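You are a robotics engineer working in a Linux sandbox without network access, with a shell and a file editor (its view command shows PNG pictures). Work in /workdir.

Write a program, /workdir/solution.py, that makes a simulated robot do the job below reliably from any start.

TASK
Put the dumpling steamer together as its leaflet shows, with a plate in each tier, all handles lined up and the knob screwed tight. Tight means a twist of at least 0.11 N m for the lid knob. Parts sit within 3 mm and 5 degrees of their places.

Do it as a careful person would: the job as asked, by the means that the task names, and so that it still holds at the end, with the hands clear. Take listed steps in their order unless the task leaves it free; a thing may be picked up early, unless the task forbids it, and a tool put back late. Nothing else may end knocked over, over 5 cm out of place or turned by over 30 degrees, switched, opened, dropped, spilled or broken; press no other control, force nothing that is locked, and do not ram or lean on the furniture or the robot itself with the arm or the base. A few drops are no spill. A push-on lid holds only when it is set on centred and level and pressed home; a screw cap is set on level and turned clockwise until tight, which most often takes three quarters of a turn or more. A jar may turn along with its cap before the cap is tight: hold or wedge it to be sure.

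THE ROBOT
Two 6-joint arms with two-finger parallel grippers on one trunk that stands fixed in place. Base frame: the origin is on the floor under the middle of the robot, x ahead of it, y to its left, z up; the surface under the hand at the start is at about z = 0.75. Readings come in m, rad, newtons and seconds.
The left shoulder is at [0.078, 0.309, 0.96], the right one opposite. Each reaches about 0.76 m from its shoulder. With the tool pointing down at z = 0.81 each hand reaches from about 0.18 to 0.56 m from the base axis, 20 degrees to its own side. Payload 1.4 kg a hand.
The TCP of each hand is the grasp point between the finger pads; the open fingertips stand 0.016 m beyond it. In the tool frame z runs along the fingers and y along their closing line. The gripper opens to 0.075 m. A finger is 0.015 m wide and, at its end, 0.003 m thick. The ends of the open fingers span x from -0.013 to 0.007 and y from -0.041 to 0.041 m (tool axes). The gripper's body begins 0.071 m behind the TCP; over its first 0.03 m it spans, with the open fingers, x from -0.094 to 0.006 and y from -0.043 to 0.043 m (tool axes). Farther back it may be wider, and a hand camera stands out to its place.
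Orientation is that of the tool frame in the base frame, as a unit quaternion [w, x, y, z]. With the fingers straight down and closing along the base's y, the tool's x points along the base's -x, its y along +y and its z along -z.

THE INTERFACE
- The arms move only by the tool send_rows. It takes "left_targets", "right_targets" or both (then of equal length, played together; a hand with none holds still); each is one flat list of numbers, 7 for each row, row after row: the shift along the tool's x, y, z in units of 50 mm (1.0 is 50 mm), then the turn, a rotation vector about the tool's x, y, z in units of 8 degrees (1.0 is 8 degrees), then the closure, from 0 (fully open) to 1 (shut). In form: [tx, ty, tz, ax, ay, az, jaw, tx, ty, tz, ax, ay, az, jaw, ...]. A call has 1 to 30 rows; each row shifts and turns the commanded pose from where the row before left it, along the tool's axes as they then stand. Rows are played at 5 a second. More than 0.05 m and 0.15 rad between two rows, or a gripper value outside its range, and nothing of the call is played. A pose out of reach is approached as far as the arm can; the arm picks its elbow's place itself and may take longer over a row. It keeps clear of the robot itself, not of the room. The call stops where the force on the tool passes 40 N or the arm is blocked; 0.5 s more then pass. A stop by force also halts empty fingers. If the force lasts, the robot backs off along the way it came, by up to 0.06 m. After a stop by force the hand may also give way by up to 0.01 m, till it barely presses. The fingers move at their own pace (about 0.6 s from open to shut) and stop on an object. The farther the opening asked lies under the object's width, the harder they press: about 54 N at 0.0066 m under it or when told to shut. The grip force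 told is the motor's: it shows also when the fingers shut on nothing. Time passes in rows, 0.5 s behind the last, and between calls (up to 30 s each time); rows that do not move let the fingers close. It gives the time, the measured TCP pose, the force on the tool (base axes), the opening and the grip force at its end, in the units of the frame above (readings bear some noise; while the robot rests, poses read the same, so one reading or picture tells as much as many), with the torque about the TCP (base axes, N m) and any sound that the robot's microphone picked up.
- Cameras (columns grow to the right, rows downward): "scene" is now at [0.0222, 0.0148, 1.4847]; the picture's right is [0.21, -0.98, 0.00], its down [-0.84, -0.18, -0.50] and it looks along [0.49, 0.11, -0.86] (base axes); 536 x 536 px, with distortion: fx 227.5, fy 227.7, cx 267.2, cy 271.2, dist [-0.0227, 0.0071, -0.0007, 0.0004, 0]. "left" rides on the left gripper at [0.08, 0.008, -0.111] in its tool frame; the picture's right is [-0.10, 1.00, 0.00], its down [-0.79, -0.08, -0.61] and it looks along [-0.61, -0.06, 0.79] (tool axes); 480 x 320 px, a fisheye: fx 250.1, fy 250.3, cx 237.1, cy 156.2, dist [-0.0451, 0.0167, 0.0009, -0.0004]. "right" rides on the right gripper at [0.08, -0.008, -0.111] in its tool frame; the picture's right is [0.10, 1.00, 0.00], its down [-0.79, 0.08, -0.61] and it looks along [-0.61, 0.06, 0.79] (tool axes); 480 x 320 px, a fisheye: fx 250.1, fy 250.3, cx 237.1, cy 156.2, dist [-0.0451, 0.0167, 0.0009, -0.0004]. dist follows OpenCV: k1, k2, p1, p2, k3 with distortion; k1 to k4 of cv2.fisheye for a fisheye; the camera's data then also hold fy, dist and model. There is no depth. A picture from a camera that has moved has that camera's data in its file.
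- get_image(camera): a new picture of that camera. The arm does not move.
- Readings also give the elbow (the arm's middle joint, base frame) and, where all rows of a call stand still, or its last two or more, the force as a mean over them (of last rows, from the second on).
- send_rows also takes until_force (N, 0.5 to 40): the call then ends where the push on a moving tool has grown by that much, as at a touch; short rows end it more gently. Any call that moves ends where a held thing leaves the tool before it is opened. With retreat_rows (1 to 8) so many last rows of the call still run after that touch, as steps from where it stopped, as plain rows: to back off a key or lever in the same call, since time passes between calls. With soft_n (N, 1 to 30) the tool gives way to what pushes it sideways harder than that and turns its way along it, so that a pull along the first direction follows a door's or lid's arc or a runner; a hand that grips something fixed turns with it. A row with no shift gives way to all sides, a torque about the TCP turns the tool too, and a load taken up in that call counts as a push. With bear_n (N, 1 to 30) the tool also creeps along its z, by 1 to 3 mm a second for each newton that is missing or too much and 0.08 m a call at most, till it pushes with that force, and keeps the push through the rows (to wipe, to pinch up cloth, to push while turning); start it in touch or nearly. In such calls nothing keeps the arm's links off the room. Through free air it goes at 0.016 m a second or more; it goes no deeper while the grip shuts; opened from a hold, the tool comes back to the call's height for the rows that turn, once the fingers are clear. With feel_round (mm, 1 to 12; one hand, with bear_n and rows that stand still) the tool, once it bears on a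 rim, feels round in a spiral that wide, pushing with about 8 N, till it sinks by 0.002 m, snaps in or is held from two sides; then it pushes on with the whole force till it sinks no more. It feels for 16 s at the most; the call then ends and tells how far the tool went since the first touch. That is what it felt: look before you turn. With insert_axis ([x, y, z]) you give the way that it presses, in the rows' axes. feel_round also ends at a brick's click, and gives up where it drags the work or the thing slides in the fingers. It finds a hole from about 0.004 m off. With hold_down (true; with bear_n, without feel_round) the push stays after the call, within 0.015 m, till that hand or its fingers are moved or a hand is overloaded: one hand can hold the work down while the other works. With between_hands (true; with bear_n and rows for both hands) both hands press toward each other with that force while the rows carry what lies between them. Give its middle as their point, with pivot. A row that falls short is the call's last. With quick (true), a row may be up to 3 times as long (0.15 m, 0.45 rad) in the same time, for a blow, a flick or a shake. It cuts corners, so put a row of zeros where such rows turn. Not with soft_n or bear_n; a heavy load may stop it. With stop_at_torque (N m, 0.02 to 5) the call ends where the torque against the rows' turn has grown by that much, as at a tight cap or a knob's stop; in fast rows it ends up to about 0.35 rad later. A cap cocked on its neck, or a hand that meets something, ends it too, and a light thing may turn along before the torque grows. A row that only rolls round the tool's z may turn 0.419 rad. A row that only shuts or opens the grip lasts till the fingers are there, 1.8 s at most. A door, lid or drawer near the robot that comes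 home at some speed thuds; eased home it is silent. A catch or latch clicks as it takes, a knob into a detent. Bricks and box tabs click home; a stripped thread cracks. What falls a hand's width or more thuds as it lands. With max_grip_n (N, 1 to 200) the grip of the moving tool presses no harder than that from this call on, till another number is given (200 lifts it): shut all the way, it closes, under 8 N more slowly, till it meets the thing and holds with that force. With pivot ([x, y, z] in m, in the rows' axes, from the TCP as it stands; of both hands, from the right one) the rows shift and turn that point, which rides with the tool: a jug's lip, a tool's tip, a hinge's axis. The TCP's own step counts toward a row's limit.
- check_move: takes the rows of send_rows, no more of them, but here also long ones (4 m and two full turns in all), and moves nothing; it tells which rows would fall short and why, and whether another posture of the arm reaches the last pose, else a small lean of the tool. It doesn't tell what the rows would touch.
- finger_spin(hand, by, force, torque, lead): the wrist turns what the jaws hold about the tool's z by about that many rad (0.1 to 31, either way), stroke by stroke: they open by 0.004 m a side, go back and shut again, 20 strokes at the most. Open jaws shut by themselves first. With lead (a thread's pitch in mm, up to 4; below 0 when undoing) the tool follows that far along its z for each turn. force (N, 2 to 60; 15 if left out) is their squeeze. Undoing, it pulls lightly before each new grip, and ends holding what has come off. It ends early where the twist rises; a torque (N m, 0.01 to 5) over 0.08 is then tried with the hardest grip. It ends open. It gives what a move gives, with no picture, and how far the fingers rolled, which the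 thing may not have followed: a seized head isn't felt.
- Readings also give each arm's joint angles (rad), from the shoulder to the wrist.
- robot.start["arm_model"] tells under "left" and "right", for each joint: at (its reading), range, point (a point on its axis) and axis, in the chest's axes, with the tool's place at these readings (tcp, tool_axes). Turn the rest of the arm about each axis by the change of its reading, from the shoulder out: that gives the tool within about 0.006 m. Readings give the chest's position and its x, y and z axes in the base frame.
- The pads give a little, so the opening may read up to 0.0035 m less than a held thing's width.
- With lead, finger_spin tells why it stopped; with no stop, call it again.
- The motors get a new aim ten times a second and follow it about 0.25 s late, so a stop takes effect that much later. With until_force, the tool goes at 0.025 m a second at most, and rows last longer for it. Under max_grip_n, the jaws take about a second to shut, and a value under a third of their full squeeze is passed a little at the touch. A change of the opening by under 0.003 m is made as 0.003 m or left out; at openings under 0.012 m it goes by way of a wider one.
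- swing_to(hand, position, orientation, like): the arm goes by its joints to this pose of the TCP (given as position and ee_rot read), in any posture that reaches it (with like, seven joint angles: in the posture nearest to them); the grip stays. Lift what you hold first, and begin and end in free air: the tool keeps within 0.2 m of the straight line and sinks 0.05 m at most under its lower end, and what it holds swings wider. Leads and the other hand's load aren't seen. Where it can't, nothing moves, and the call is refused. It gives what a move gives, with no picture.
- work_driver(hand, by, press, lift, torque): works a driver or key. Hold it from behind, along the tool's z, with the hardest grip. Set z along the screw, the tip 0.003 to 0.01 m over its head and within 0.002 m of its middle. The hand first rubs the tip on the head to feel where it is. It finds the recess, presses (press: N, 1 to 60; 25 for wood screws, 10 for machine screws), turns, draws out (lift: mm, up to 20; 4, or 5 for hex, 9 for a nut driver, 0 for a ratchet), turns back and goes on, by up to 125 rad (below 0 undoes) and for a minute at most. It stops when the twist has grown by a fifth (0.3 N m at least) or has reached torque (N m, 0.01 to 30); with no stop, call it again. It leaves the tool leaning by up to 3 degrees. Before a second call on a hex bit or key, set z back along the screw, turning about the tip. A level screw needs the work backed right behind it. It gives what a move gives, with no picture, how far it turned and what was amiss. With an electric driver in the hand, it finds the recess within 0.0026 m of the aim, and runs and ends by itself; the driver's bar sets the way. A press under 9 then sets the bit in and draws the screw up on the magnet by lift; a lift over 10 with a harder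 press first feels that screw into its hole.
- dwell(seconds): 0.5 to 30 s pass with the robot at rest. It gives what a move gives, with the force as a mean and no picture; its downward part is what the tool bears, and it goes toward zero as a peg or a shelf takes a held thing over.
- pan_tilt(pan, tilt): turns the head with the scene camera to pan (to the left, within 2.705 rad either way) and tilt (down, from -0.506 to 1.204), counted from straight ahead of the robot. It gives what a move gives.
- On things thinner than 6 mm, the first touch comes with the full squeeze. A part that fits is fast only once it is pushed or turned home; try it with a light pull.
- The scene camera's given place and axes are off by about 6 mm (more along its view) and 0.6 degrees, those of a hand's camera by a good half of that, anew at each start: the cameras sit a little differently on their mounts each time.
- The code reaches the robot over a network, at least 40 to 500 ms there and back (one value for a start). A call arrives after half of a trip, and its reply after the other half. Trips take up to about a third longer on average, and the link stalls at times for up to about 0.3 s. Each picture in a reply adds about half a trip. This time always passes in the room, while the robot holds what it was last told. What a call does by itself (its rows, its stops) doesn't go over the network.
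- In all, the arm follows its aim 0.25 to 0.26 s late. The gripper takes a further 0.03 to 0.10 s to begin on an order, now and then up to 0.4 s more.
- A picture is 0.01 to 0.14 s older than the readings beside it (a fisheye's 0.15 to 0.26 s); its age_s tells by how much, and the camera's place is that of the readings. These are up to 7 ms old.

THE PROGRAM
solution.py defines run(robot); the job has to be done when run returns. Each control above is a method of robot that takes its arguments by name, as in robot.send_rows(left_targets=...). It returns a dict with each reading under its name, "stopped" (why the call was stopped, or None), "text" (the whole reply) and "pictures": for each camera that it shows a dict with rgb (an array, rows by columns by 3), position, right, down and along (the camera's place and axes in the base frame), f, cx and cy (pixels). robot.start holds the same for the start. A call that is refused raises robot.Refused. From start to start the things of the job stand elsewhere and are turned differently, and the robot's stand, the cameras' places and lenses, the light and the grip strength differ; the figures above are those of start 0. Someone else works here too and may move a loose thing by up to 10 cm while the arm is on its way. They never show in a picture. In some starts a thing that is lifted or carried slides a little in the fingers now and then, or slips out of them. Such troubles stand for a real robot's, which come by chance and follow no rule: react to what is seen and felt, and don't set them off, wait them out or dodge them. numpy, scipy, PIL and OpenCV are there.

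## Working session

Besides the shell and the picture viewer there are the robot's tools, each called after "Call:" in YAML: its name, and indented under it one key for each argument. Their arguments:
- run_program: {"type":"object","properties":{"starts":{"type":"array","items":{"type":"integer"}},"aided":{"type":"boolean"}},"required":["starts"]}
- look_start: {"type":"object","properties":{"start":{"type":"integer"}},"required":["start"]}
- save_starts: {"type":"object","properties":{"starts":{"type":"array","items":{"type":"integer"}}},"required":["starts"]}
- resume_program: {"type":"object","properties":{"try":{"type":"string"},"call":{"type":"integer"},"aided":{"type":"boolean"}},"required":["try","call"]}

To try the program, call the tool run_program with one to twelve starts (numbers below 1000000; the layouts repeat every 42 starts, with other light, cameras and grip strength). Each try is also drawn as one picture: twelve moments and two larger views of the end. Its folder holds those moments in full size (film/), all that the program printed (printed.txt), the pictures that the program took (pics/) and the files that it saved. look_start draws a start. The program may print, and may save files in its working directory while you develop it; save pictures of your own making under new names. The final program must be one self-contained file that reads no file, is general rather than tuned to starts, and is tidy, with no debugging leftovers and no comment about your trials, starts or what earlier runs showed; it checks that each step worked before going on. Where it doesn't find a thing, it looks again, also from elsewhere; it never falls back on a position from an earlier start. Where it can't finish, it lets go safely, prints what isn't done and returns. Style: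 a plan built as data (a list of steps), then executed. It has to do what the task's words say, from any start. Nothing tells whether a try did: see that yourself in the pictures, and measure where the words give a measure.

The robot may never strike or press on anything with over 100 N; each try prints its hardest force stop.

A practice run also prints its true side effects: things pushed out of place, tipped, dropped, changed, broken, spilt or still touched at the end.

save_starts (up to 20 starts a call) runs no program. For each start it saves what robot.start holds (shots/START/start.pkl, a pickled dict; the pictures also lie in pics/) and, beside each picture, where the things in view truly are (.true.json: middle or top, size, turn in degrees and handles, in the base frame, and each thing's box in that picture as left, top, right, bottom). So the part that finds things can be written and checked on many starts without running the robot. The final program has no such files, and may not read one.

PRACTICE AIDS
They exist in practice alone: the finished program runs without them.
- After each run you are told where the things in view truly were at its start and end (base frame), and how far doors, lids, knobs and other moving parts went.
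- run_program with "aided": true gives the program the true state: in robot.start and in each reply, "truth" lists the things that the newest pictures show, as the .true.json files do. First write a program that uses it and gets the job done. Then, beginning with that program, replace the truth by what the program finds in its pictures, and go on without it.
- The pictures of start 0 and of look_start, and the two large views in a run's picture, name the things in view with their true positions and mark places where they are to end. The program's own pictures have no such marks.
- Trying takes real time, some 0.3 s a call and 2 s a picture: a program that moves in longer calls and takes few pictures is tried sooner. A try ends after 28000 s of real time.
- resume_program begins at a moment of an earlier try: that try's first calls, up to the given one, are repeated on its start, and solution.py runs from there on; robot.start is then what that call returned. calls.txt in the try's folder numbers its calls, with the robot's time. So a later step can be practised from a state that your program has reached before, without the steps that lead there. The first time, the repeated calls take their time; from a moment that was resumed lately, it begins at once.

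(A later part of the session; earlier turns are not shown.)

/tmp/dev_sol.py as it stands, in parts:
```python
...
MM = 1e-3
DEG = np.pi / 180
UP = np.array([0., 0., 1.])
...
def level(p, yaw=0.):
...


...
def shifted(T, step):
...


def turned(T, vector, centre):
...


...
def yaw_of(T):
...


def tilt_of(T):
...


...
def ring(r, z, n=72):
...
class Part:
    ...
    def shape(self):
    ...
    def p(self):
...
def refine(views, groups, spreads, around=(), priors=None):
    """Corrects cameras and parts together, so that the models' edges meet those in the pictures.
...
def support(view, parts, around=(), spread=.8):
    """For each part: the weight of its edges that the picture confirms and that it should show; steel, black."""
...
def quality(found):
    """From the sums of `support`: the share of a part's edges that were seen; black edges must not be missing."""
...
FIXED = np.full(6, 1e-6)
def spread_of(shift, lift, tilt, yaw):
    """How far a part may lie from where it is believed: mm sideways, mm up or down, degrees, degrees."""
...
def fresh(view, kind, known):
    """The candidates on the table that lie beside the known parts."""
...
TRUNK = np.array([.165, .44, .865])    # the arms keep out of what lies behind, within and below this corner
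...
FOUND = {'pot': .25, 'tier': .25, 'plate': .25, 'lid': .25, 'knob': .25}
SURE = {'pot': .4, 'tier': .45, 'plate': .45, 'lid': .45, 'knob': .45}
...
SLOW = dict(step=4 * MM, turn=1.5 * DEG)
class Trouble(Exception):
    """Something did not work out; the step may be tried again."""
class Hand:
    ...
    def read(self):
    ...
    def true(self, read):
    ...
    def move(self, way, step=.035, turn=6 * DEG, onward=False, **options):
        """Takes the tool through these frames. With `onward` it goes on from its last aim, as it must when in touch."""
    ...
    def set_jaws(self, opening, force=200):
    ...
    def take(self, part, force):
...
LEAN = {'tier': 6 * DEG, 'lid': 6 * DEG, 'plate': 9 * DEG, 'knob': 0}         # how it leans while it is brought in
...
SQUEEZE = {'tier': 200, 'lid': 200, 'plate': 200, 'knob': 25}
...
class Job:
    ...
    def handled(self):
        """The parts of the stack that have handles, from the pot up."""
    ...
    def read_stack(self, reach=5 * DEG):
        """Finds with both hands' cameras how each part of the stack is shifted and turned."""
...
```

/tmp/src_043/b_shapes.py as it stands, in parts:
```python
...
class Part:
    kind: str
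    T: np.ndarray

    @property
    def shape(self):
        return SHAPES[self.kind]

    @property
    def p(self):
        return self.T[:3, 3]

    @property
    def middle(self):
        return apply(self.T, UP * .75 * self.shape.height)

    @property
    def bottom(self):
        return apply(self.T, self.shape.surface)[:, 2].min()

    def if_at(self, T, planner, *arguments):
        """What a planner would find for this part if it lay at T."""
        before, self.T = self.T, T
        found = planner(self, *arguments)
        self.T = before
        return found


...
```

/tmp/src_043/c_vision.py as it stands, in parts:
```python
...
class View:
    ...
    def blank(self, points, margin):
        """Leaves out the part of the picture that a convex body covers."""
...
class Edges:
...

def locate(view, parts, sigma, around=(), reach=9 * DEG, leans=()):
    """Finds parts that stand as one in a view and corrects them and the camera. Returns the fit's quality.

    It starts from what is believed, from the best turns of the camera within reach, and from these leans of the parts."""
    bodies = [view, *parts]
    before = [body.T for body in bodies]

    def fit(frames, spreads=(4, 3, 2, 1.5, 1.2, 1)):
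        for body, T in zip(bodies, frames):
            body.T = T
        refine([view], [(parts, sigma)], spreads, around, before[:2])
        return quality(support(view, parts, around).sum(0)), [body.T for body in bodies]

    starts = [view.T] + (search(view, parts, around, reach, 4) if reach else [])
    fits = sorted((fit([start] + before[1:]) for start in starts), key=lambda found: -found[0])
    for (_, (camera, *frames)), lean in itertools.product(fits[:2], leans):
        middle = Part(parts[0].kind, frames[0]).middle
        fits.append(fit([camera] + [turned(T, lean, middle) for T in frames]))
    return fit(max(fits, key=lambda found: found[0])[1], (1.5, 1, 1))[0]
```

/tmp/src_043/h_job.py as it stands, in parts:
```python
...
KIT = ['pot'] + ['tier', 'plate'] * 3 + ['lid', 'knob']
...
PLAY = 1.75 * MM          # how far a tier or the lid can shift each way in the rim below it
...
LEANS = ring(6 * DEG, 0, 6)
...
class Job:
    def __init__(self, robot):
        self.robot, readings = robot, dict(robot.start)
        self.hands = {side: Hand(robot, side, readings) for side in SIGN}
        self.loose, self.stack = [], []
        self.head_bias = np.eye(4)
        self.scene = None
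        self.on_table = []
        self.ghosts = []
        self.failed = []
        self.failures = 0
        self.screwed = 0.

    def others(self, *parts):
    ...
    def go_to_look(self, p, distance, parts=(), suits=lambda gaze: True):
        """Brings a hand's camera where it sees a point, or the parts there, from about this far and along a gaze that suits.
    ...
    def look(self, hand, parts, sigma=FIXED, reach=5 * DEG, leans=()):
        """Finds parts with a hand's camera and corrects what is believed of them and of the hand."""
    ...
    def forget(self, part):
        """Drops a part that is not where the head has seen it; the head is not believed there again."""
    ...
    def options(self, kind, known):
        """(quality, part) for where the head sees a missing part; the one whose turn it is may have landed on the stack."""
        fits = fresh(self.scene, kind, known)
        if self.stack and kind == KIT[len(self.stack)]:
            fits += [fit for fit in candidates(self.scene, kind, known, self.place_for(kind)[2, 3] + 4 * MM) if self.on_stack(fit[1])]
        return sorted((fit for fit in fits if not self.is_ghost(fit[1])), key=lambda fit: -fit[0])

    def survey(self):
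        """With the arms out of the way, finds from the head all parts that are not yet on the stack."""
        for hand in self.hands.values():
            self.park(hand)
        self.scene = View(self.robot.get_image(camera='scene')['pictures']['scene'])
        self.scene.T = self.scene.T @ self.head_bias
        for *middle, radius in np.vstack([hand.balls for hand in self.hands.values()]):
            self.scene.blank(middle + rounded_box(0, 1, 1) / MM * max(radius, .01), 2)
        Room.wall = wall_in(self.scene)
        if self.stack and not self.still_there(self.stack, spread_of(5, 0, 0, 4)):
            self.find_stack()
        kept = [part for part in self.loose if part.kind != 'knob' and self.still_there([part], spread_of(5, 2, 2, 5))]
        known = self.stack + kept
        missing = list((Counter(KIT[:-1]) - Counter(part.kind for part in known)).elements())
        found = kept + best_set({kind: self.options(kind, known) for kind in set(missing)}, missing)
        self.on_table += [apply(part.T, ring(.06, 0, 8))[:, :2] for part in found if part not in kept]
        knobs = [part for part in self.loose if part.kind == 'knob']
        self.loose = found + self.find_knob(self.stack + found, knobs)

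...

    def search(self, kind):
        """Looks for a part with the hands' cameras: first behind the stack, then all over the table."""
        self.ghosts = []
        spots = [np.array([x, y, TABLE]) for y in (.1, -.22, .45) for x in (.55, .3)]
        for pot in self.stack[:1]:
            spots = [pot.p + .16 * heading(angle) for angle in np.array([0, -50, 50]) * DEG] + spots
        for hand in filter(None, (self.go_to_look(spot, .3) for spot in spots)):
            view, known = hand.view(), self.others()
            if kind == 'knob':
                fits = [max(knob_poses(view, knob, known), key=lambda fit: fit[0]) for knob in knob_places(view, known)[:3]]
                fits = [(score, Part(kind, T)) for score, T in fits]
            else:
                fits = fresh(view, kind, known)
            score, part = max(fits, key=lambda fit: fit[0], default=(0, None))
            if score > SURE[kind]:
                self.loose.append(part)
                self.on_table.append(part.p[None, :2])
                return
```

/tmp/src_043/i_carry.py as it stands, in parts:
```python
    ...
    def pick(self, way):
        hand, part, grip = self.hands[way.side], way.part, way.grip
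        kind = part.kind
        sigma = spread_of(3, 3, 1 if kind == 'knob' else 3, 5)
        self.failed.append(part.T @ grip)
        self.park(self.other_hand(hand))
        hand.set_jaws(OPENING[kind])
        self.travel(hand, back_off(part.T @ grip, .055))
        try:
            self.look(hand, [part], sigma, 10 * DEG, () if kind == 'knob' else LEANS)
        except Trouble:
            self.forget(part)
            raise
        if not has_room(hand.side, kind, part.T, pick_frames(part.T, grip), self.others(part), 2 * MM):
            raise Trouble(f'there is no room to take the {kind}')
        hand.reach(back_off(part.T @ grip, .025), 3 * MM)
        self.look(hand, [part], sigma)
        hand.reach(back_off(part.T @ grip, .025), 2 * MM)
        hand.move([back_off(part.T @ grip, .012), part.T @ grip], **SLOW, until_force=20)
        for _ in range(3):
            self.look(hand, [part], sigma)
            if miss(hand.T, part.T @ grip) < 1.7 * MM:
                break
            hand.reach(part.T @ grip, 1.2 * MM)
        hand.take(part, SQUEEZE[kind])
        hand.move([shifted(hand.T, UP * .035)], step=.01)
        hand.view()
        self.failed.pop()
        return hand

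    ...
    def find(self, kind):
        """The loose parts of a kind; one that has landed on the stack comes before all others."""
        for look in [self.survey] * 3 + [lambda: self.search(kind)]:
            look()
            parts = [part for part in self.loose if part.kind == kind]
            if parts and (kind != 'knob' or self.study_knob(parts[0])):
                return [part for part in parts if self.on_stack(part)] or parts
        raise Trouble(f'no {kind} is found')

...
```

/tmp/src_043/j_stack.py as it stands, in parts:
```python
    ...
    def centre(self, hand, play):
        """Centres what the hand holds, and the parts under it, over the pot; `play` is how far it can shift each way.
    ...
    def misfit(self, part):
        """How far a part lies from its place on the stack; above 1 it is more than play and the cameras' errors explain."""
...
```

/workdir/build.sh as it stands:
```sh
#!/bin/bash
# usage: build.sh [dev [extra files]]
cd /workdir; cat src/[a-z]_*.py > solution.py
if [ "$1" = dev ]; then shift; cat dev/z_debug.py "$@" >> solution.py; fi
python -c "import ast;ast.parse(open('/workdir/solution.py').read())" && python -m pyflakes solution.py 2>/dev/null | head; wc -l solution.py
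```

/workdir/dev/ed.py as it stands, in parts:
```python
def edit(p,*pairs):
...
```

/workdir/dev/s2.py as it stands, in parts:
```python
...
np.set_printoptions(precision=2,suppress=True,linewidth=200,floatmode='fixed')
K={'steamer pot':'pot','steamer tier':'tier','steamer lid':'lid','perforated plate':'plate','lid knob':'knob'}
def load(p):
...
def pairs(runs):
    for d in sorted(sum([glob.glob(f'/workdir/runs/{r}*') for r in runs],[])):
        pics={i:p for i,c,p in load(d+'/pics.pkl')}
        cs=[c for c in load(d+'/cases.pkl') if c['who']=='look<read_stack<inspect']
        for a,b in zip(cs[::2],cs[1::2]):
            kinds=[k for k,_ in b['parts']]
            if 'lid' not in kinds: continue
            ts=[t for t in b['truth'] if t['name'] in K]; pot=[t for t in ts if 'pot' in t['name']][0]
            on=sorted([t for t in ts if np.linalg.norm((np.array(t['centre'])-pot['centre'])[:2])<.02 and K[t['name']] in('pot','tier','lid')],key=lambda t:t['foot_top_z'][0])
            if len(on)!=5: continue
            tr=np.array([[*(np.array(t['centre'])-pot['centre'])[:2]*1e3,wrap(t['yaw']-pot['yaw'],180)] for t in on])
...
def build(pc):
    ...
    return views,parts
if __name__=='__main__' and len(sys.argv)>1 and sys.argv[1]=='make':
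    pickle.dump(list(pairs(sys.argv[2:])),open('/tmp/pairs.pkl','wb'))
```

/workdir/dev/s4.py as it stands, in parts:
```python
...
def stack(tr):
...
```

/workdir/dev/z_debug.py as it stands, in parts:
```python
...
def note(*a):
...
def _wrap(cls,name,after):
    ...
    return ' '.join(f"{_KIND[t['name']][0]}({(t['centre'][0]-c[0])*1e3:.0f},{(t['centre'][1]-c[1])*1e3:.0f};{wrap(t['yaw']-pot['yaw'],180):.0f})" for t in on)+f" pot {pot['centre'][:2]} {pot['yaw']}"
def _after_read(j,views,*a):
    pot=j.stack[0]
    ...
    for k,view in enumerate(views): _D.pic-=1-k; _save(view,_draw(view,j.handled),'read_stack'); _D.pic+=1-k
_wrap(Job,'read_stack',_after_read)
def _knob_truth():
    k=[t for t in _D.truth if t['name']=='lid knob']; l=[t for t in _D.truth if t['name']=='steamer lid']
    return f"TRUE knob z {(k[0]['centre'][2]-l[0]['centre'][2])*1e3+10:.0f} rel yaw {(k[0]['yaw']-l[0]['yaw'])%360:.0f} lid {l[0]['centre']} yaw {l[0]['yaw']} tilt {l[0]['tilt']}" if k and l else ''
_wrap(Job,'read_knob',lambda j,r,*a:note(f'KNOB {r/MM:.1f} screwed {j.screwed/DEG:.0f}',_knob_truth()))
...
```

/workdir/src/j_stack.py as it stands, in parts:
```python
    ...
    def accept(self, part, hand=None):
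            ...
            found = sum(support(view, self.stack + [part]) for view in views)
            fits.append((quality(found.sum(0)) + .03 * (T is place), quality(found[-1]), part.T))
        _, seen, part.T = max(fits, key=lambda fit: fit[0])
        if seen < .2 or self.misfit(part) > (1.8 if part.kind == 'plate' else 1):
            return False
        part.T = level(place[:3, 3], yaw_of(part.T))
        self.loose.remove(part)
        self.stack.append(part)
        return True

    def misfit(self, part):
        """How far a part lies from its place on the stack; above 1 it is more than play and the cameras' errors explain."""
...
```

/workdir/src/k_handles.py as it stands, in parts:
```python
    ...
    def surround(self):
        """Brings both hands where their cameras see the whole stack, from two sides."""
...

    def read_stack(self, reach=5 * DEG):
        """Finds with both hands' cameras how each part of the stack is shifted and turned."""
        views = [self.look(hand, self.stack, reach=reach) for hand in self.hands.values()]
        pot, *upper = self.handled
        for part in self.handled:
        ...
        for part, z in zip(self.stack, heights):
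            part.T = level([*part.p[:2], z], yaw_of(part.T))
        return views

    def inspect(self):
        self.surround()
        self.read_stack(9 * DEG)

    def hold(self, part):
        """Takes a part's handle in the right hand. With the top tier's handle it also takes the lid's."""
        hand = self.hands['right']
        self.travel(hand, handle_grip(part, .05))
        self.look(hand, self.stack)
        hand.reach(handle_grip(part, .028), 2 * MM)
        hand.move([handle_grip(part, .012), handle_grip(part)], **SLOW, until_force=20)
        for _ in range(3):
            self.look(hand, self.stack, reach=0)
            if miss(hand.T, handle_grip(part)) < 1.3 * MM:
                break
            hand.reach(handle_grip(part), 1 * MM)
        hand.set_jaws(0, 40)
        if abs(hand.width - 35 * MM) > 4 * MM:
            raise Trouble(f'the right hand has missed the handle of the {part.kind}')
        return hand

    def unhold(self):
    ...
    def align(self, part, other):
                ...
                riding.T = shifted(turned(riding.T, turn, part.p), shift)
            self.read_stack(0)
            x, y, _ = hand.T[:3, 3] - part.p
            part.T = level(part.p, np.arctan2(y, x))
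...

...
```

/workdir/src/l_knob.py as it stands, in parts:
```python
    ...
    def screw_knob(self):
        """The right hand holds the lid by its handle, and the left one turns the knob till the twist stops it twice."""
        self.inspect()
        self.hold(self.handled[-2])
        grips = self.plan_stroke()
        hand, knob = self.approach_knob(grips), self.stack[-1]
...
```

```bash
cd /workdir; python dev/s2.py make 039 040 041 042 043; cat > dev/s8.py <<'EOF'
exec(open('/workdir/dev/s2.py').read().split("if __name__")[0])
P=pickle.load(open('/tmp/pairs.pkl','rb'))
def one(a):
    name,pc,tr=a
    views,parts=build(pc)
    ts=pc[1][1]['truth']; L=[t for t in ts if t['name']=='steamer lid'][0]; Pt=[t for t in ts if t['name']=='steamer pot'][0]
    if parts[-1].kind!='knob': return None
    k=[p.kind for p in parts].index('lid'); top=parts[k:]; low=parts[:k]
    cams=[v.T for v in views]; fr=[p.T for p in top]; fits=[]
    for lean in [np.zeros(3),*ring(5*DEG,0,6)]:
        for b,T in zip(views,cams): b.T=T
        for b,T in zip(top,fr): b.T=shifted(turned(T,lean,fr[0][:3,3]),UP*6*MM*lean.any())
        refine(views,[(low,FIXED),(top,spread_of(3,4,4,4))],(4,3,2,1.5,1,1))
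        q=quality(sum(support(v,parts) for v in views).sum(0))
        fits.append((q,(top[0].p[2]-fr[0][2,3])/MM,tilt_of(top[0].T)/DEG))
    b=max(fits)
    return f"{name} true lift {(L['centre'][2]-Pt['centre'][2])*1e3-173:.0f} tilt {L['tilt']} | first {np.array(fits[0])} best {np.array(b)}"
from multiprocessing import Pool
with Pool(2) as Q: print('\n'.join(filter(None,Q.map(one,P))))
EOF
OMP_NUM_THREADS=1 OPENBLAS_NUM_THREADS=1 python dev/s8.py | awk '{c[$1]++; if (c[$1]<=2 || $4>1) print}'
```

```text
039_start22 true lift -0 tilt 0 | first [0.46 2.26 1.65] best [0.46 3.22 2.29]
039_start22 true lift -0 tilt 0 | first [ 0.48 -0.77  0.65] best [0.48 0.10 0.76]
039_start29 true lift -0 tilt 0 | first [0.54 2.44 1.44] best [0.54 2.95 1.65]
039_start32 true lift -0 tilt 0 | first [0.51 0.38 0.37] best [0.52 1.29 1.07]
039_start32 true lift -0 tilt 0 | first [ 0.50 -1.39  0.66] best [ 0.50 -0.85  0.42]
039_start38 true lift -0 tilt 0 | first [0.44 0.91 0.27] best [0.45 1.94 0.75]
040_start22 true lift -0 tilt 0 | first [0.49 0.83 0.75] best [0.49 0.83 0.75]
040_start22 true lift -0 tilt 0 | first [0.53 0.53 0.33] best [0.54 1.08 0.49]
041_start1 true lift -0 tilt 0 | first [0.61 0.37 0.27] best [0.62 0.73 0.65]
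041_start1 true lift -0 tilt 0 | first [0.56 0.07 0.43] best [0.57 0.41 0.69]
041_start2 true lift -0 tilt 0 | first [0.58 0.55 0.40] best [0.59 1.38 0.91]
041_start2 true lift -0 tilt 0 | first [0.52 1.11 0.23] best [0.53 1.45 0.99]
041_start3 true lift -0 tilt 0 | first [0.59 1.15 0.57] best [0.59 1.55 0.61]
041_start3 true lift -0 tilt 0 | first [ 0.57 -0.09  0.43] best [0.58 0.84 0.84]
041_start31 true lift -0 tilt 0 | first [0.61 0.76 0.39] best [0.62 1.28 0.33]
041_start31 true lift -0 tilt 0 | first [0.58 1.10 0.23] best [0.59 1.44 0.43]
041_start37 true lift -0 tilt 0 | first [0.63 0.43 0.42] best [0.63 1.08 1.19]
041_start37 true lift -0 tilt 0 | first [0.56 0.68 0.46] best [0.57 1.73 0.95]
042_start0 true lift -0 tilt 0 | first [0.63 0.49 0.78] best [0.64 1.30 0.91]
042_start0 true lift -0 tilt 0 | first [0.63 0.61 0.65] best [0.63 0.78 0.73]
042_start10 true lift -0 tilt 0 | first [0.59 0.94 0.55] best [0.60 1.58 0.56]
042_start10 true lift -0 tilt 0 | first [0.55 0.12 0.73] best [0.56 0.71 0.89]
042_start11 true lift -0 tilt 0 | first [0.58 1.12 0.26] best [0.58 1.36 0.40]
042_start11 true lift -0 tilt 0 | first [0.56 0.41 0.38] best [0.57 1.16 0.71]
042_start12 true lift -0 tilt 0 | first [0.59 1.12 0.35] best [0.59 1.81 1.24]
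042_start12 true lift -0 tilt 0 | first [0.57 0.69 0.40] best [0.57 1.18 0.82]
042_start13 true lift -0 tilt 0 | first [0.53 0.76 0.20] best [0.54 1.50 1.16]
042_start13 true lift -0 tilt 0 | first [0.53 0.33 0.02] best [0.54 1.12 1.63]
042_start4 true lift -0 tilt 0 | first [0.65 0.66 0.62] best [0.66 1.42 0.64]
042_start4 true lift -0 tilt 0 | first [0.64 0.59 0.34] best [0.65 1.21 0.74]
042_start5 true lift -0 tilt 0 | first [0.53 0.08 0.55] best [0.53 0.35 0.49]
042_start5 true lift -0 tilt 0 | first [ 0.50 -0.10  0.75] best [0.51 0.38 1.17]
042_start8 true lift -0 tilt 0 | first [0.62 0.54 0.67] best [0.62 1.38 0.52]
042_start8 true lift -0 tilt 0 | first [ 0.60 -0.28  0.54] best [ 0.60 -0.28  0.54]
043_start14 true lift -0 tilt 0 | first [0.60 0.50 0.67] best [0.61 1.46 0.61]
043_start14 true lift -0 tilt 0 | first [0.56 0.58 0.43] best [0.58 1.47 0.78]
043_start17 true lift -0 tilt 0 | first [0.61 1.18 0.24] best [0.61 1.41 0.31]
043_start17 true lift -0 tilt 0 | first [0.55 0.65 0.51] best [0.55 1.34 0.92]
043_start19 true lift -0 tilt 0 | first [0.61 0.24 0.85] best [0.62 1.15 0.86]
043_start19 true lift -0 tilt 0 | first [0.61 0.32 0.62] best [0.63 1.15 1.02]
043_start25 true lift -0 tilt 0 | first [0.56 0.97 0.80] best [0.56 1.26 0.96]
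043_start25 true lift -0 tilt 0 | first [0.53 0.43 0.43] best [0.54 1.39 1.28]
043_start26 true lift -0 tilt 0 | first [0.56 0.87 1.16] best [0.56 0.87 1.16]
043_start26 true lift -0 tilt 0 | first [0.53 0.93 0.92] best [0.53 0.93 0.92]
043_start27 true lift -0 tilt 0 | first [0.53 1.20 0.45] best [0.53 1.66 0.81]
043_start27 true lift -0 tilt 0 | first [0.53 0.18 0.65] best [0.54 0.96 0.58]
043_start28 true lift -0 tilt 0 | first [0.61 0.72 0.44] best [0.61 0.87 0.43]
043_start28 true lift 13 tilt 13 | first [0.42 1.26 3.48] best [0.42 9.24 9.54]
043_start28 true lift 12 tilt 12 | first [0.41 0.39 2.83] best [ 0.43 10.10  9.19]
043_start28 true lift 12 tilt 13 | first [0.39 0.20 2.55] best [0.39 4.26 3.71]
043_start28 true lift 12 tilt 12 | first [0.39 1.03 3.41] best [0.39 1.03 3.41]
043_start30 true lift -0 tilt 0 | first [0.62 0.60 0.63] best [0.62 1.53 0.74]
043_start30 true lift -0 tilt 0 | first [0.60 0.51 0.79] best [0.60 1.04 0.74]
043_start35 true lift -0 tilt 0 | first [0.57 0.80 0.94] best [0.59 1.76 0.72]
043_start35 true lift 4 tilt 5 | first [0.42 2.87 3.14] best [0.43 3.23 3.14]
043_start35 true lift 4 tilt 5 | first [0.44 2.06 2.84] best [0.45 2.53 2.81]
043_start35 true lift 4 tilt 5 | first [0.47 2.91 3.21] best [0.49 3.55 3.37]
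043_start35 true lift 4 tilt 5 | first [0.43 2.46 2.59] best [0.46 2.87 2.59]
043_start35 true lift 4 tilt 5 | first [0.44 2.67 1.97] best [0.44 3.02 2.20]
043_start35 true lift 4 tilt 5 | first [0.40 1.62 1.71] best [0.42 2.42 1.92]
043_start35 true lift 4 tilt 5 | first [0.43 1.52 2.18] best [0.44 2.86 2.54]
043_start35 true lift 4 tilt 5 | first [0.41 1.01 1.43] best [0.43 2.51 1.84]
043_start35 true lift 4 tilt 5 | first [0.40 1.86 2.41] best [0.42 2.45 2.24]
043_start35 true lift 4 tilt 5 | first [0.35 2.15 2.95] best [0.38 2.82 2.41]
043_start35 true lift 4 tilt 5 | first [0.35 1.65 2.74] best [0.36 2.34 2.27]
043_start35 true lift 4 tilt 5 | first [0.34 2.05 3.02] best [0.36 2.44 2.22]
043_start35 true lift 4 tilt 5 | first [0.35 2.23 2.88] best [0.36 2.87 2.58]
043_start39 true lift -0 tilt 0 | first [0.60 0.79 0.43] best [0.61 1.66 0.98]
043_start39 true lift -0 tilt 0 | first [0.58 0.76 0.64] best [0.61 1.58 0.99]
```

```bash
cd /workdir; cat dev/ed.py; sed -i "s/            if 'lid' not in kinds: continue/            if 'lid' not in kinds and not os.environ.get('ALL'): continue/; s/            if len(on)!=5: continue/            if len(on)!=5 and not os.environ.get('ALL'): continue/" dev/s2.py; ALL=1 python dev/s2.py make 039 041 042 043; cat > dev/s8.py <<'EOF'
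exec(open('/workdir/dev/s2.py').read().split("if __name__")[0])
P=pickle.load(open('/tmp/pairs.pkl','rb'))
class H:
    def trust(s,v): pass
def one(a):
    name,pc,tr=a
    views,parts=build(pc)
    ts=pc[1][1]['truth']; Pt=[t for t in ts if t['name']=='steamer pot'][0]
    on=[t for t in ts if t['name'] in('steamer lid','steamer tier') and np.linalg.norm((np.array(t['centre'])-Pt['centre'])[:2])<.02]
    tilt=max([t['tilt'] for t in on],default=-1)
    j=Job.__new__(Job); j.stack=parts; j.loose=[]; j.hands={'left':H(),'right':H()}; it=iter(views); j.look=lambda *a,**k:next(it)
    j.read_stack()
    top=j.handled[-1]; k=parts.index(top); up=[Part(p.kind,p.T) for p in parts[k:]]
    refine(views,[(parts[:k],FIXED),(up,spread_of(3,5,6,4))],(4,3,2,1.5,1,1))
    return name,len(parts),tilt,tilt_of(up[0].T)/DEG,(up[0].p[2]-top.p[2])/MM
from multiprocessing import Pool
with Pool(2) as Q: R=Q.map(one,P)
for n in sorted({r[1] for r in R}):
    a=np.array([r[3:] for r in R if r[1]==n and r[2]==0]); print(n,len(a),'tilt',np.percentile(a[:,0],[50,90,99,100]),'lift',np.percentile(a[:,1],[0,50,90,100]))
for r in R:
    if r[2]!=0 or r[3]>1.8: print(r[:3],np.array(r[3:]))
EOF
OMP_NUM_THREADS=1 OPENBLAS_NUM_THREADS=1 python dev/s8.py
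```

```text
def edit(p,*pairs):
    p='/workdir/'+p; s=open(p).read()
    for a,b in pairs:
        assert s.count(a)==1,(p,a,s.count(a))
        s=s.replace(a,b)
    open(p,'w').write(s)
2 25 tilt [0.33 0.48 0.56 0.57] lift [-0.96 -0.43 -0.10  0.16]
4 30 tilt [0.56 0.77 1.04 1.05] lift [-1.36 -0.20  0.34  1.44]
6 26 tilt [0.71 0.93 1.12 1.13] lift [-0.64  0.07  0.26  0.47]
8 31 tilt [0.69 0.96 1.14 1.17] lift [-1.41  0.28  0.89  1.47]
9 121 tilt [0.50 0.92 1.53 1.65] lift [-0.89  0.55  1.11  1.96]
('043_start28', 9, 15) [3.84 1.13]
('043_start28', 9, 14) [ 1.93 -0.12]
('043_start28', 9, 14) [2.32 0.15]
('043_start28', 9, 13) [3.52 1.28]
('043_start35', 9, 5) [2.28 2.53]
('043_start35', 9, 5) [1.76 2.01]
('043_start35', 9, 5) [2.02 2.35]
('043_start35', 9, 5) [1.56 1.87]
('043_start35', 9, 5) [1.41 2.16]
('043_start35', 9, 5) [0.97 1.07]
('043_start35', 9, 5) [0.75 0.48]
('043_start35', 9, 5) [0.13 0.01]
('043_start35', 9, 5) [0.92 0.81]
('043_start35', 9, 5) [0.93 0.88]
('043_start35', 9, 5) [0.72 0.46]
('043_start35', 9, 5) [1.11 0.88]
('043_start35', 9, 5) [1.09 0.97]
```

```bash
cd /workdir; python - <<'EOF'
s=open('dev/s8.py').read()
a=s.index("    j=Job.__new__"); b=s.index("from multiprocessing")
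s=s[:a]+'''    cams=[v.T for v in views]; out=[]
    for k,part in enumerate(parts):
        if k and part.shape.handle_z:
            for v,T in zip(views,cams): v.T=T
            up=[Part(p.kind,p.T) for p in parts[k:]]
            refine(views,[(parts[:k],FIXED),(up,spread_of(5,6,8,4))],(4,3,2,1.5,1,1))
            out.append((tilt_of(up[0].T)/DEG,(up[0].p[2]-part.p[2])/MM))
    return (name,len(parts),tilt,*max(out),np.array(out)[:,0])
'''+s[b:]
s=s.replace("r[3:] for r in R if","r[3:5] for r in R if").replace("np.array(r[3:]))","np.array(r[3:5]),r[5])")
open('dev/s8.py','w').write(s)
EOF
OMP_NUM_THREADS=1 OPENBLAS_NUM_THREADS=1 python dev/s8.py
```

```text
2 25 tilt [0.24 0.43 0.51 0.52] lift [-0.87 -0.43 -0.08  0.01]
4 30 tilt [0.48 0.73 1.29 1.39] lift [-1.19  0.04  0.54  1.78]
6 26 tilt [0.57 1.04 1.26 1.30] lift [-0.50  0.09  0.35  0.70]
8 31 tilt [1.06 1.32 1.60 1.60] lift [-2.01  0.34  1.19  1.92]
9 121 tilt [0.67 1.15 2.09 2.68] lift [-2.48  0.38  0.96  2.65]
('039_start22', 9, 0) [2.21 2.55] [0.53 0.70 1.04 2.21]
('039_start22', 9, 0) [2.68 2.18] [0.23 0.85 0.74 2.68]
('043_start28', 9, 15) [4.14 1.55] [0.98 1.02 2.05 4.14]
('043_start28', 9, 14) [3.27 0.39] [1.16 1.09 1.97 3.27]
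('043_start28', 9, 14) [3.01 0.55] [1.07 1.33 3.01 2.95]
('043_start28', 9, 13) [3.59 1.24] [1.12 0.86 2.91 3.59]
('043_start35', 9, 5) [4.79 3.97] [3.21 4.79 3.78 3.23]
('043_start35', 9, 5) [3.12 2.38] [1.77 3.12 2.90 2.87]
('043_start35', 9, 5) [3.70 2.73] [1.61 3.47 3.70 3.35]
('043_start35', 9, 5) [3.32 2.00] [2.05 3.32 3.32 2.47]
('043_start35', 9, 5) [2.80 3.60] [1.59 2.80 2.23 2.03]
('043_start35', 9, 5) [2.76 3.24] [2.03 2.76 1.71 1.78]
('043_start35', 9, 5) [2.85 3.23] [1.59 2.85 2.32 2.23]
('043_start35', 9, 5) [2.69 3.30] [1.66 2.69 1.98 1.50]
('043_start35', 9, 5) [2.70 1.85] [1.27 2.52 1.97 2.70]
('043_start35', 9, 5) [3.08 2.25] [1.68 2.73 2.55 3.08]
('043_start35', 9, 5) [2.94 1.76] [1.72 2.86 2.51 2.94]
('043_start35', 9, 5) [3.12 2.15] [1.46 2.77 2.45 3.12]
('043_start35', 9, 5) [2.96 2.26] [1.52 2.83 2.52 2.96]
```

```bash
cd /workdir; python - <<'EOF'
exec(open('dev/ed.py').read())
edit('src/b_shapes.py',("""    kind: str
    T: np.ndarray

""","""    kind: str
    T: np.ndarray
    faint: bool = False    # only the head has seen it, and not clearly

"""))
edit('src/h_job.py',
("""        self.failed = []
""","""        self.failed = []
        self.lifted = None
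"""),
("""        \"\"\"(quality, part) for where the head sees a missing part; the one whose turn it is may have landed on the stack.\"\"\"
        fits = fresh(self.scene, kind, known)
        if self.stack and kind == KIT[len(self.stack)]:
""","""        \"\"\"(quality, part) for where the head sees a missing part; one that has been lifted may have landed on the stack.\"\"\"
        fits = [(score, Part(kind, part.T, score < SURE[kind])) for score, part in fresh(self.scene, kind, known)]
        if kind == self.lifted:
"""),
("""        for *middle, radius in np.vstack([hand.balls""","""        self.scene.blank(np.array(list(itertools.product((0, 1), (-1, 1), (.9, 1)))) * TRUNK, 1)
        for *middle, radius in np.vstack([hand.balls"""),
("""    def search(self, kind):
""","""    def is_there(self, part):
        \"\"\"Has a hand's camera check, from well away, a part that the head has seen only faintly.\"\"\"
        hand = part.faint and self.go_to_look(part.middle, .26, [part])
        part.faint = False
        if hand and locate(hand.view(), [part], spread_of(10, 3, 3, 8), self.others(part), 10 * DEG, LEANS) < FOUND[part.kind] + .1:
            self.forget(part)
        return part in self.loose

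    def search(self, kind):
"""))
edit('src/i_carry.py',
("""        hand.take(part, SQUEEZE[kind])
""","""        hand.take(part, SQUEEZE[kind])
        self.lifted = kind
"""),
("""            parts = [part for part in self.loose if part.kind == kind]
""","""            parts = [part for part in self.others() if part.kind == kind and part in self.loose and self.is_there(part)]
"""))
edit('src/j_stack.py',
("""            fits.append((quality(found.sum(0)) + .03 * (T is place), quality(found[-1]), part.T))
        _, seen, part.T = max(fits, key=lambda fit: fit[0])
        if seen < .2 or self.misfit(part) > (1.8 if part.kind == 'plate' else 1):
            return False
""","""            fits.append((quality(found.sum(0)) + .03 * (T is place), found[-1], part.T))
        _, own, part.T = max(fits, key=lambda fit: fit[0])
        if not is_seen(own) or self.misfit(part) > (1.8 if part.kind == 'plate' else 1):
            return False
"""),
("""        self.stack.append(part)
        return True
""","""        self.stack.append(part)
        self.lifted = None
        return True
"""))
edit('src/c_vision.py',("""def locate(view, parts""","""def is_seen(found):
    \"\"\"From one part's `support`: whether it is there at all. Its circles alone could be those of a part that it lies in.\"\"\"
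    black, black_due = found[1]
    return quality(found) > .2 and black > .3 * black_due


def locate(view, parts"""))
edit('src/k_handles.py',
("""    def read_stack(self, reach=5 * DEG):
        \"\"\"Finds with both hands' cameras how each part of the stack is shifted and turned.\"\"\"
        views = [self.look(hand, self.stack, reach=reach) for hand in self.hands.values()]
""","""    def read_stack(self, views):
        \"\"\"Finds in both hands' views how each part of the stack is shifted and turned.\"\"\"
"""),
("""            part.T = level([*part.p[:2], z], yaw_of(part.T))
        return views

    def inspect(self):
        self.surround()
        self.read_stack(9 * DEG)
""","""            part.T = level([*part.p[:2], z], yaw_of(part.T))

    def lean_from(self, part, views):
        \"\"\"How far a part and all that rests on it lean against the parts below.\"\"\"
        count, cameras = self.stack.index(part), [view.T for view in views]
        upper = [Part(riding.kind, riding.T) for riding in self.stack[count:]]
        refine(views, [(self.stack[:count], FIXED), (upper, spread_of(5, 6, 8, 4))], (4, 3, 2, 1.5, 1, 1))
        for view, T in zip(views, cameras):
            view.T = T
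        return tilt_of(upper[0].T)

    def inspect(self):
        \"\"\"Looks at the stack from two sides. A part that rides on the rim below it drops in when the top is swung.\"\"\"
        for limit in np.array([2.4, 2.8, 3.2]) * DEG:
            views = [self.look(hand, self.stack, reach=9 * DEG) for hand in self.surround()]
            if max(self.lean_from(part, views) for part in self.handled[1:]) < limit:
                return self.read_stack(views)
            hand = self.hold(self.handled[-1])
            hand.move([shifted(hand.true(hand.aim), UP * -4 * MM)], **SLOW, onward=True)
            self.centre(hand, PLAY * len(self.handled))
            self.unhold()
        raise Trouble('a part rides on the rim below it')
"""),
("""            self.read_stack(0)
""","""            self.read_stack([self.look(each, self.stack, reach=0) for each in self.hands.values()])
"""))
edit('src/l_knob.py',
("""        \"\"\"The right hand holds the lid by its handle, and the left one turns the knob till the twist stops it twice.\"\"\"
        self.inspect()
        self.hold(self.handled[-2])
""","""        \"\"\"The left hand turns the knob till the twist stops it twice.

        The right one keeps the lid from turning along. Its fingers lie loosely round the handle, so that the two arms
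        do not work against each other through the stack.\"\"\"
        self.inspect()
        holder = self.hold(self.handled[-2])
        holder.set_jaws(holder.width + 3.3 * MM)
"""))
edit('dev/z_debug.py',("def _after_read(j,views,*a):","def _after_read(j,_r,views):"),
("_wrap(Job,'read_stack',_after_read)","""_wrap(Job,'read_stack',_after_read)
_wrap(Job,'lean_from',lambda j,r,p,v:r>1.8*DEG and note(f'    LEAN {j.stack.index(p)} {r/DEG:.1f}'))
_is_seen=is_seen
def is_seen(f): note(f'    SEEN q {quality(f):.2f} black {f[1,0]:.0f}/{f[1,1]:.0f}'); return _is_seen(f)"""))
EOF
sed -i 's/parts = \[part for part in self.others() if part.kind == kind and part in self.loose and self.is_there(part)\]/parts = list(filter(self.is_there, [part for part in self.loose if part.kind == kind]))/' src/i_carry.py
grep -n "is_there" src/*; ls runs/043_start35/snap*; dev/resume.sh 043_start35 610 15
```

```text
src/h_job.py:211:    def is_there(self, part):
src/i_carry.py:112:            parts = list(filter(self.is_there, [part for part in self.loose if part.kind == kind]))
runs/043_start35/snap125.pkl
runs/043_start35/snap15.pkl
runs/043_start35/snap154.pkl
runs/043_start35/snap156.pkl
runs/043_start35/snap19.pkl
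runs/043_start35/snap248.pkl
runs/043_start35/snap286.pkl
runs/043_start35/snap309.pkl
runs/043_start35/snap415.pkl
runs/043_start35/snap451.pkl
runs/043_start35/snap453.pkl
runs/043_start35/snap488.pkl
runs/043_start35/snap49.pkl
runs/043_start35/snap51.pkl
runs/043_start35/snap610.pkl
runs/043_start35/snap859.pkl
runs/043_start35/snap865.pkl
2200 solution.py
```

Call:
resume_program:
  try: "043_start35"
  call: 610
  aided: true

```text
start 35: the program ran to its end; ended at 1904 s after 532 calls; force stops 1, the hardest at 40 N; side effects: none; picture: runs/047_start35/film.png
truly, at the start (base frame, m): steamer pot middle [0.425, 0.118, 0.785], turned -90.0 degrees; steamer tier middle [0.315, 0.34, 0.784], turned -62.0 degrees; perforated plate middle [0.338, -0.078, 0.77], turned -90.0 degrees; steamer tier middle [0.485, 0.34, 0.784], turned -62.0 degrees; perforated plate middle [0.547, -0.089, 0.77], turned 153.0 degrees; steamer tier middle [0.315, 0.53, 0.784], turned -62.0 degrees; perforated plate middle [0.324, -0.321, 0.77], turned 64.0 degrees; steamer lid middle [0.485, 0.53, 0.78], turned -62.0 degrees; lid knob middle [0.51, -0.273, 0.77], turned -55.0 degrees; tier board middle [0.4, 0.435, 0.754], turned -90.0 degrees; plate board middle [0.42, -0.16, 0.754], turned -90.0 degrees
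truly, at the end (base frame, m): steamer pot middle [0.428, 0.136, 0.785], turned -70.0 degrees; steamer tier middle [0.428, 0.137, 0.882], turned -71.0 degrees; steamer tier middle [0.426, 0.138, 0.929], turned -121.0 degrees; steamer tier middle [0.428, 0.136, 0.836], turned -71.0 degrees; perforated plate middle [0.427, 0.139, 0.882], turned 73.0 degrees; steamer lid middle [0.432, 0.127, 0.965], turned -121.0 degrees; lid knob middle [0.435, 0.122, 0.987], turned -88.0 degrees; plate board middle [0.42, -0.16, 0.754], turned -90.0 degrees; steamer leaflet middle [0.801, 0.105, 0.883], turned -91.0 degrees
straighten the stack: a part rides on the rim below it
straighten the stack: the right camera does not find the knob where it is expected
straighten the stack: the right camera does not find the knob where it is expected
straighten the stack: the right hand stopped in row 3 (right hand): the force on the tool passed its limit at 40 N (the readings are from after the stop); the commanded pose is now the measured one
straighten the stack: the right hand does not get there
Not done straighten the stack
time 1903.5 calls 1142 pics 52 cpu 128
```

```bash
cd /workdir; grep "LEAN\|CENTRE\|STACK\|TROUBLE\|jaws" runs/047_start35/trace.txt | head -40 | cut -c1-250; grep -n "centre\|CREEP" runs/047_start35/trace.txt | head -50 | cut -c1-170
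```

```text
1086.5 c611 left jaws 75 -> 74.9 0.0
1091.4 c615     LEAN 1 3.3
1091.4 c615     LEAN 3 4.8
1091.4 c615     LEAN 5 3.5
1091.4 c615     LEAN 7 3.1
1116.8 c629 right jaws 0 -> 35.6 37.0
1253.1 c727 CENTRE t(1,1) p(1,0) t(1,3) p(-1,3) t(-1,-1) p(-1,-2) l(-2,-5) k(-3,-6) pot [0.429, 0.125] -> t(0,2) p(1,0) t(0,3) p(0,2) t(0,-2) p(0,-4) l(1,-5) k(0,-7) pot [0.431, 0.131] | t(0,2;0) t(0,3;0) t(0,-2;-2) l(1,-5;-2) k(0,-7;30) pot [0.431, 
1254.0 c728 right jaws 75 -> 74.5 0.1
1258.3 c732     LEAN 1 2.8
1258.3 c732     LEAN 3 4.6
1278.7 c740 right jaws 0 -> 35.6 34.4
1412.2 c835 CENTRE t(0,2) p(1,0) t(0,3) p(0,2) t(0,-2) p(0,-4) l(1,-5) k(0,-7) pot [0.431, 0.131] -> t(0,1) p(0,0) t(0,3) p(0,1) t(0,-2) p(0,-4) l(1,-6) k(1,-8) pot [0.431, 0.135] | t(0,1;-2) t(0,3;-2) t(0,-2;-6) l(1,-6;-6) k(1,-8;26) pot [0.431, 0.1
1413.2 c836 right jaws 75 -> 74.7 0.1
1417.8 c840     LEAN 1 2.8
1417.8 c840     LEAN 3 4.2
1437.6 c849 right jaws 0 -> 35.6 37.7
1568.3 c942 CENTRE t(0,1) p(0,0) t(0,3) p(0,1) t(0,-2) p(0,-4) l(-1,-5) k(-1,-7) pot [0.431, 0.135] -> t(0,1) p(0,0) t(0,3) p(0,1) t(0,-2) p(0,-4) l(2,-6) k(2,-8) pot [0.429, 0.136] | t(0,1;-2) t(0,3;-2) t(0,-2;-8) l(2,-6;-9) k(2,-8;23) pot [0.429, 0
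1569.4 c943 right jaws 75 -> 74.7 0.1
1571.4 c944 TROUBLE a part rides on the rim below it inspect<line_up<attempt
1572.1 c945 left jaws 75 -> 74.9 0.1
1574.7 c947 right jaws 75 -> 74.7 0.0
1579.8 c952     LEAN 1 2.2
1579.8 c952     LEAN 3 4.2
1579.8 c952     LEAN 7 3.2
1603.8 c964 right jaws 0 -> 35.6 34.3
1737.8 c1060 CENTRE t(0,1) p(0,0) t(0,3) p(0,1) t(0,-2) p(0,-4) l(0,-6) k(0,-8) pot [0.429, 0.136] -> t(-1,0) p(-1,-1) t(-1,2) p(-1,0) t(0,-3) p(0,-5) l(2,-7) k(2,-9) pot [0.429, 0.136] | t(-1,0;-1) t(-1,2;0) t(0,-3;-16) l(2,-7;-16) k(2,-9;16) pot [0
1738.8 c1061 right jaws 75 -> 74.7 0.0
1743.2 c1065     LEAN 3 2.2
1743.2 c1065     LEAN 7 2.0
1743.2 c1065     STACK est t(0.4,4.6;-0.2) t(0.7,4.6;-3.3) t(2.1,3.1;-18.8) l(3.5,2.2;-18.7) TRUE t(-1,0;-1) t(-1,2;0) t(0,-3;-16) l(2,-7;-16) k(2,-9;16) pot [0.429, 0.136] -70.0
1768.0 c1073 right jaws 0 -> 35.5 34.3
1769.3 c1076     STACK est t(0.1,1.8;0.6) t(0.2,1.3;-7.9) t(1.1,-0.9;-23.9) l(4.2,-3.0;-24.5) TRUE t(0,1;0) t(0,2;0) t(1,-3;-16) l(2,-7;-16) k(2,-9;16) pot [0.429, 0.136] -70.0
1775.6 c1079     STACK est t(-0.7,0.2;0.8) t(-0.1,-0.8;-8.1) t(1.2,-3.2;-24.3) l(4.1,-5.7;-26.2) TRUE t(-1,-2;0) t(-1,0;0) t(0,-5;-16) l(2,-9;-16) k(2,-11;16) pot [0.429, 0.136] -70.0
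1782.4 c1080 right jaws 75 -> 75.1 0.1
1788.4 c1085     LEAN 3 3.2
1788.4 c1085     LEAN 5 2.1
1803.5 c1090 TROUBLE the right camera does not find the knob where it is expected look<hold<inspect
1805.0 c1091 left jaws 75 -> 74.9 0.0
1807.6 c1093 right jaws 75 -> 75.1 0.0
1812.9 c1098     LEAN 3 2.6
32:1120.0 c631 right centre<inspect n1 to [440  28 956] off [-9.5  1.5  5.1] 2.9 F [-5.9 -3.2  1.6] Tz 0.13 
33:1123.6 c632 right centre<inspect n1 to [422  26 958] off [12.0 -1.2  7.3] 3.0 F [3.4 0.9 1.5] Tz -0.13 
34:1125.8 c633 right creep<centre n1 to [429  28 956] off [ 0.0 -0.1  5.3] 0.3 F [-4.1 -2.4  1.0] Tz 0.02 
35:1127.6 c634 right creep<centre n1 to [436  29 957] off [-5.0  1.8  5.4] 1.6 F [-4.9 -1.8  1.8] Tz 0.10 
36:1128.8 c635 right creep<centre n1 to [439  28 956] off [-7.1  3.3  5.2] 2.5 F [-4.8 -2.5  0.9] Tz 0.10 
37:1129.7 c636 right creep<centre n1 to [440  28 957] off [-8.7  4.3  5.5] 2.7 F [-4.6 -0.4  1.5] Tz 0.10 
38:1129.7 c636   CREEP [441.2  27.0] [439.7  28.0] t(2,1) p(2,0) t(2,2) p(0,2) t(2,0) p(3,-1) l(3,-3) k(3,-5) pot [0.429, 0.125]
39:1131.8 c637 right creep<centre n1 to [433  25 957] off [0.1 2.5 5.5] 1.1 F [1.6 1.4 1.0] Tz 0.06 
40:1133.2 c638 right creep<centre n1 to [429  25 957] off [4.2 0.3 6.0] 1.2 F [ 3.3  2.4 -0.6] Tz 0.03 
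41:1134.3 c639 right creep<centre n1 to [426  25 957] off [ 6.1 -1.4  6.3] 1.4 F [4.0 1.0 0.2] Tz -0.02 
42:1135.3 c640 right creep<centre n1 to [425  27 957] off [ 6.8 -1.8  6.1] 1.5 F [ 3.8 -0.2  0.5] Tz -0.01 
43:1135.3 c640   CREEP [424.5  27.0] [425.3  26.6] t(2,0) p(2,-1) t(2,2) p(0,2) t(1,-3) p(1,-4) l(-2,-7) k(-3,-9) pot [0.429, 0.125]
44:1136.9 c641 right creep<centre n1 to [430  28 956] off [-0.4 -0.5  5.2] 0.6 F [-3.3 -0.4  1.2] Tz -0.06 
45:1138.4 c642 right creep<centre n1 to [434  28 956] off [-3.0  0.9  5.1] 0.9 F [-4.1 -1.8  3.0] Tz -0.03 
46:1139.3 c643 right creep<centre n1 to [437  28 956] off [-3.3  2.3  5.1] 1.5 F [-4.2 -1.3  0.4] Tz 0.07 
47:1140.3 c644 right creep<centre n1 to [437  28 956] off [-3.4  3.5  5.3] 1.5 F [-2.0  0.4  0.9] Tz 0.02 
48:1140.3 c644   CREEP [437.0  27.0] [436.9  28.2] t(2,1) p(2,-1) t(2,2) p(0,2) t(3,0) p(3,-2) l(3,-3) k(2,-5) pot [0.429, 0.125]
49:1141.7 c645 right creep<centre n1 to [433  26 957] off [0.9 3.0 5.7] 0.7 F [2.8 0.8 1.1] Tz 0.03 
50:1142.9 c646 right creep<centre n1 to [430  26 957] off [2.4 2.1 6.1] 0.7 F [ 6.7  2.5 -0.7] Tz 0.02 
51:1143.9 c647 right creep<centre n1 to [430  26 957] off [3.4 1.0 5.7] 0.6 F [2.7 1.6 1.2] Tz -0.03 
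52:1144.9 c648 right creep<centre n1 to [429  26 957] off [ 3.9 -0.1  5.6] 0.6 F [ 3.6  0.2 -0.3] Tz 0.02 
53:1144.9 c648   CREEP [428.7  27.0] [429.3  25.9] t(2,1) p(2,-1) t(2,2) p(0,2) t(2,-3) p(2,-4) l(0,-7) k(0,-9) pot [0.429, 0.125]
54:1146.3 c649 right creep<centre n1 to [430  26 956] off [ 1.1 -0.8  5.3] 0.5 F [-2.7 -1.0  0.8] Tz 0.02 
55:1147.3 c650 right creep<centre n1 to [432  28 956] off [0.3 0.2 5.1] 0.5 F [-2.6 -1.9  0.8] Tz 0.06 
56:1148.3 c651 right creep<centre n1 to [433  27 957] off [0.1 0.3 5.4] 0.6 F [-2.7 -1.8  1.1] Tz 0.02 
57:1148.3 c651   CREEP [432.8  27.0] [432.6  27.1] t(2,1) p(2,-1) t(2,2) p(0,2) t(2,-3) p(2,-4) l(2,-5) k(2,-7) pot [0.429, 0.125]
58:1149.3 c652 right creep<centre n1 to [432  27 957] off [0.6 0.7 5.7] 0.6 F [1.8 0.7 1.0] Tz 0.00 
59:1150.2 c653 right creep<centre n1 to [433  27 957] off [1.3 0.9 5.7] 0.5 F [ 1.3  0.3 -0.1] Tz 0.02 
60:1151.2 c654 right creep<centre n1 to [432  27 957] off [1.7 1.3 5.8] 0.6 F [2.2 1.0 0.9] Tz 0.02 
61:1151.2 c654   CREEP [431.8  27.0] [432.2  27.4] t(2,1) p(2,-1) t(2,2) p(0,2) t(2,-3) p(2,-4) l(2,-5) k(2,-7) pot [0.429, 0.125]
62:1153.4 c655 right centre<inspect n1 to [433  42 957] off [ 2.4 -4.7  5.7] 0.6 F [-3.5 -5.1  2.6] Tz 0.05 
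63:1157.1 c656 right centre<inspect n1 to [429  15 956] off [-1.6  7.5  4.8] 1.2 F [ 2.7  5.0 -0.5] Tz -0.12 
64:1159.7 c657 right creep<centre n1 to [432  29 956] off [-1.5 -2.5  5.0] 0.6 F [-3.0 -4.0  3.6] Tz 0.12 
65:1161.2 c658 right creep<centre n1 to [434  38 957] off [ 0.6 -3.4  5.6] 0.4 F [-4.0 -5.5  1.3] Tz 0.10 
66:1162.2 c659 right creep<centre n1 to [434  38 957] off [ 2.3 -3.7  5.9] 0.3 F [ 2.3 -2.6  1.5] Tz 0.12 
67:1163.2 c660 right creep<centre n1 to [433  39 957] off [ 3.3 -3.6  5.8] 0.4 F [ 2.4 -1.3  1.3] Tz 0.08 
68:1163.2 c660   CREEP [431.8  38.6] [432.8  38.8] t(1,1) p(1,0) t(1,3) p(0,2) t(2,1) p(1,-1) l(2,-1) k(1,-3) pot [0.432, 0.131]
69:1165.2 c661 right creep<centre n1 to [430  29 957] off [1.7 3.9 5.7] 0.5 F [2.6 3.2 0.4] Tz -0.15 
70:1166.6 c662 right creep<centre n1 to [430  25 957] off [-0.3  6.9  5.6] 0.9 F [3.0 5.2 0.0] Tz -0.21 
71:1167.8 c663 right creep<centre n1 to [430  21 957] off [-2.0  6.4  5.4] 0.9 F [-1.6  3.6  0.2] Tz -0.09 
72:1168.8 c664 right creep<centre n1 to [431  21 955] off [-2.8  6.0  4.3] 1.1 F [-2.7  1.1  0.2] Tz -0.08 
73:1168.8 c664   CREEP [431.8  21.9] [431.0  21.5] t(0,-1) p(0,-2) t(0,0) p(-1,-1) t(-2,-5) p(-2,-7) l(-3,-11) k(-4,-13) pot [0.43, 0.127]
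74:1170.6 c665 right creep<centre n1 to [432  29 956] off [-2.1  0.2  4.9] 1.0 F [-3.2 -3.0  1.3] Tz 0.09 
75:1171.8 c666 right creep<centre n1 to [433  32 956] off [-1.1 -2.2  5.2] 0.6 F [-2.7 -2.6  2.1] Tz 0.10 
76:1172.8 c667 right creep<centre n1 to [433  35 957] off [-0.2 -1.9  5.4] 0.6 F [-1.4 -3.8  2.3] Tz 0.08 
77:1173.8 c668 right creep<centre n1 to [433  35 957] off [ 0.6 -1.5  5.7] 0.6 F [ 1.9 -1.2  1.0] Tz 0.12 
78:1173.8 c668   CREEP [431.8  34.4] [432.7  34.8] t(1,2) p(1,1) t(1,4) p(0,2) t(2,1) p(1,-1) l(2,-1) k(2,-3) pot [0.43, 0.127]
79:1175.2 c669 right creep<centre n1 to [431  30 957] off [0.1 2.1 5.4] 0.4 F [2.9 1.4 0.5] Tz -0.01 
80:1176.4 c670 right creep<centre n1 to [431  27 957] off [-0.5  2.9  5.5] 0.4 F [3.0 2.8 0.2] Tz -0.08 
81:1177.4 c671 right creep<centre n1 to [431  26 956] off [-1.1  3.3  5.1] 0.4 F [-1.9 -0.1 -0.4] Tz -0.01 
```

```bash
cd /workdir; python - <<'EOF'
exec(open('dev/ed.py').read())
s=open('src/k_handles.py').read()
a=s.index('    def inspect(self):'); b=s.index('    def hold(self')
s=s[:a]+'''    def inspect(self):
        views = [self.look(hand, self.stack, reach=9 * DEG) for hand in self.surround()]
        if max(self.lean_from(part, views) for part in self.handled[1:]) > 3 * DEG:
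            raise Trouble('a part rides on the rim below it')
        self.read_stack(views)

'''+s[b:]
open('src/k_handles.py','w').write(s)
EOF
./build.sh dev
```

```text
2190 solution.py
```

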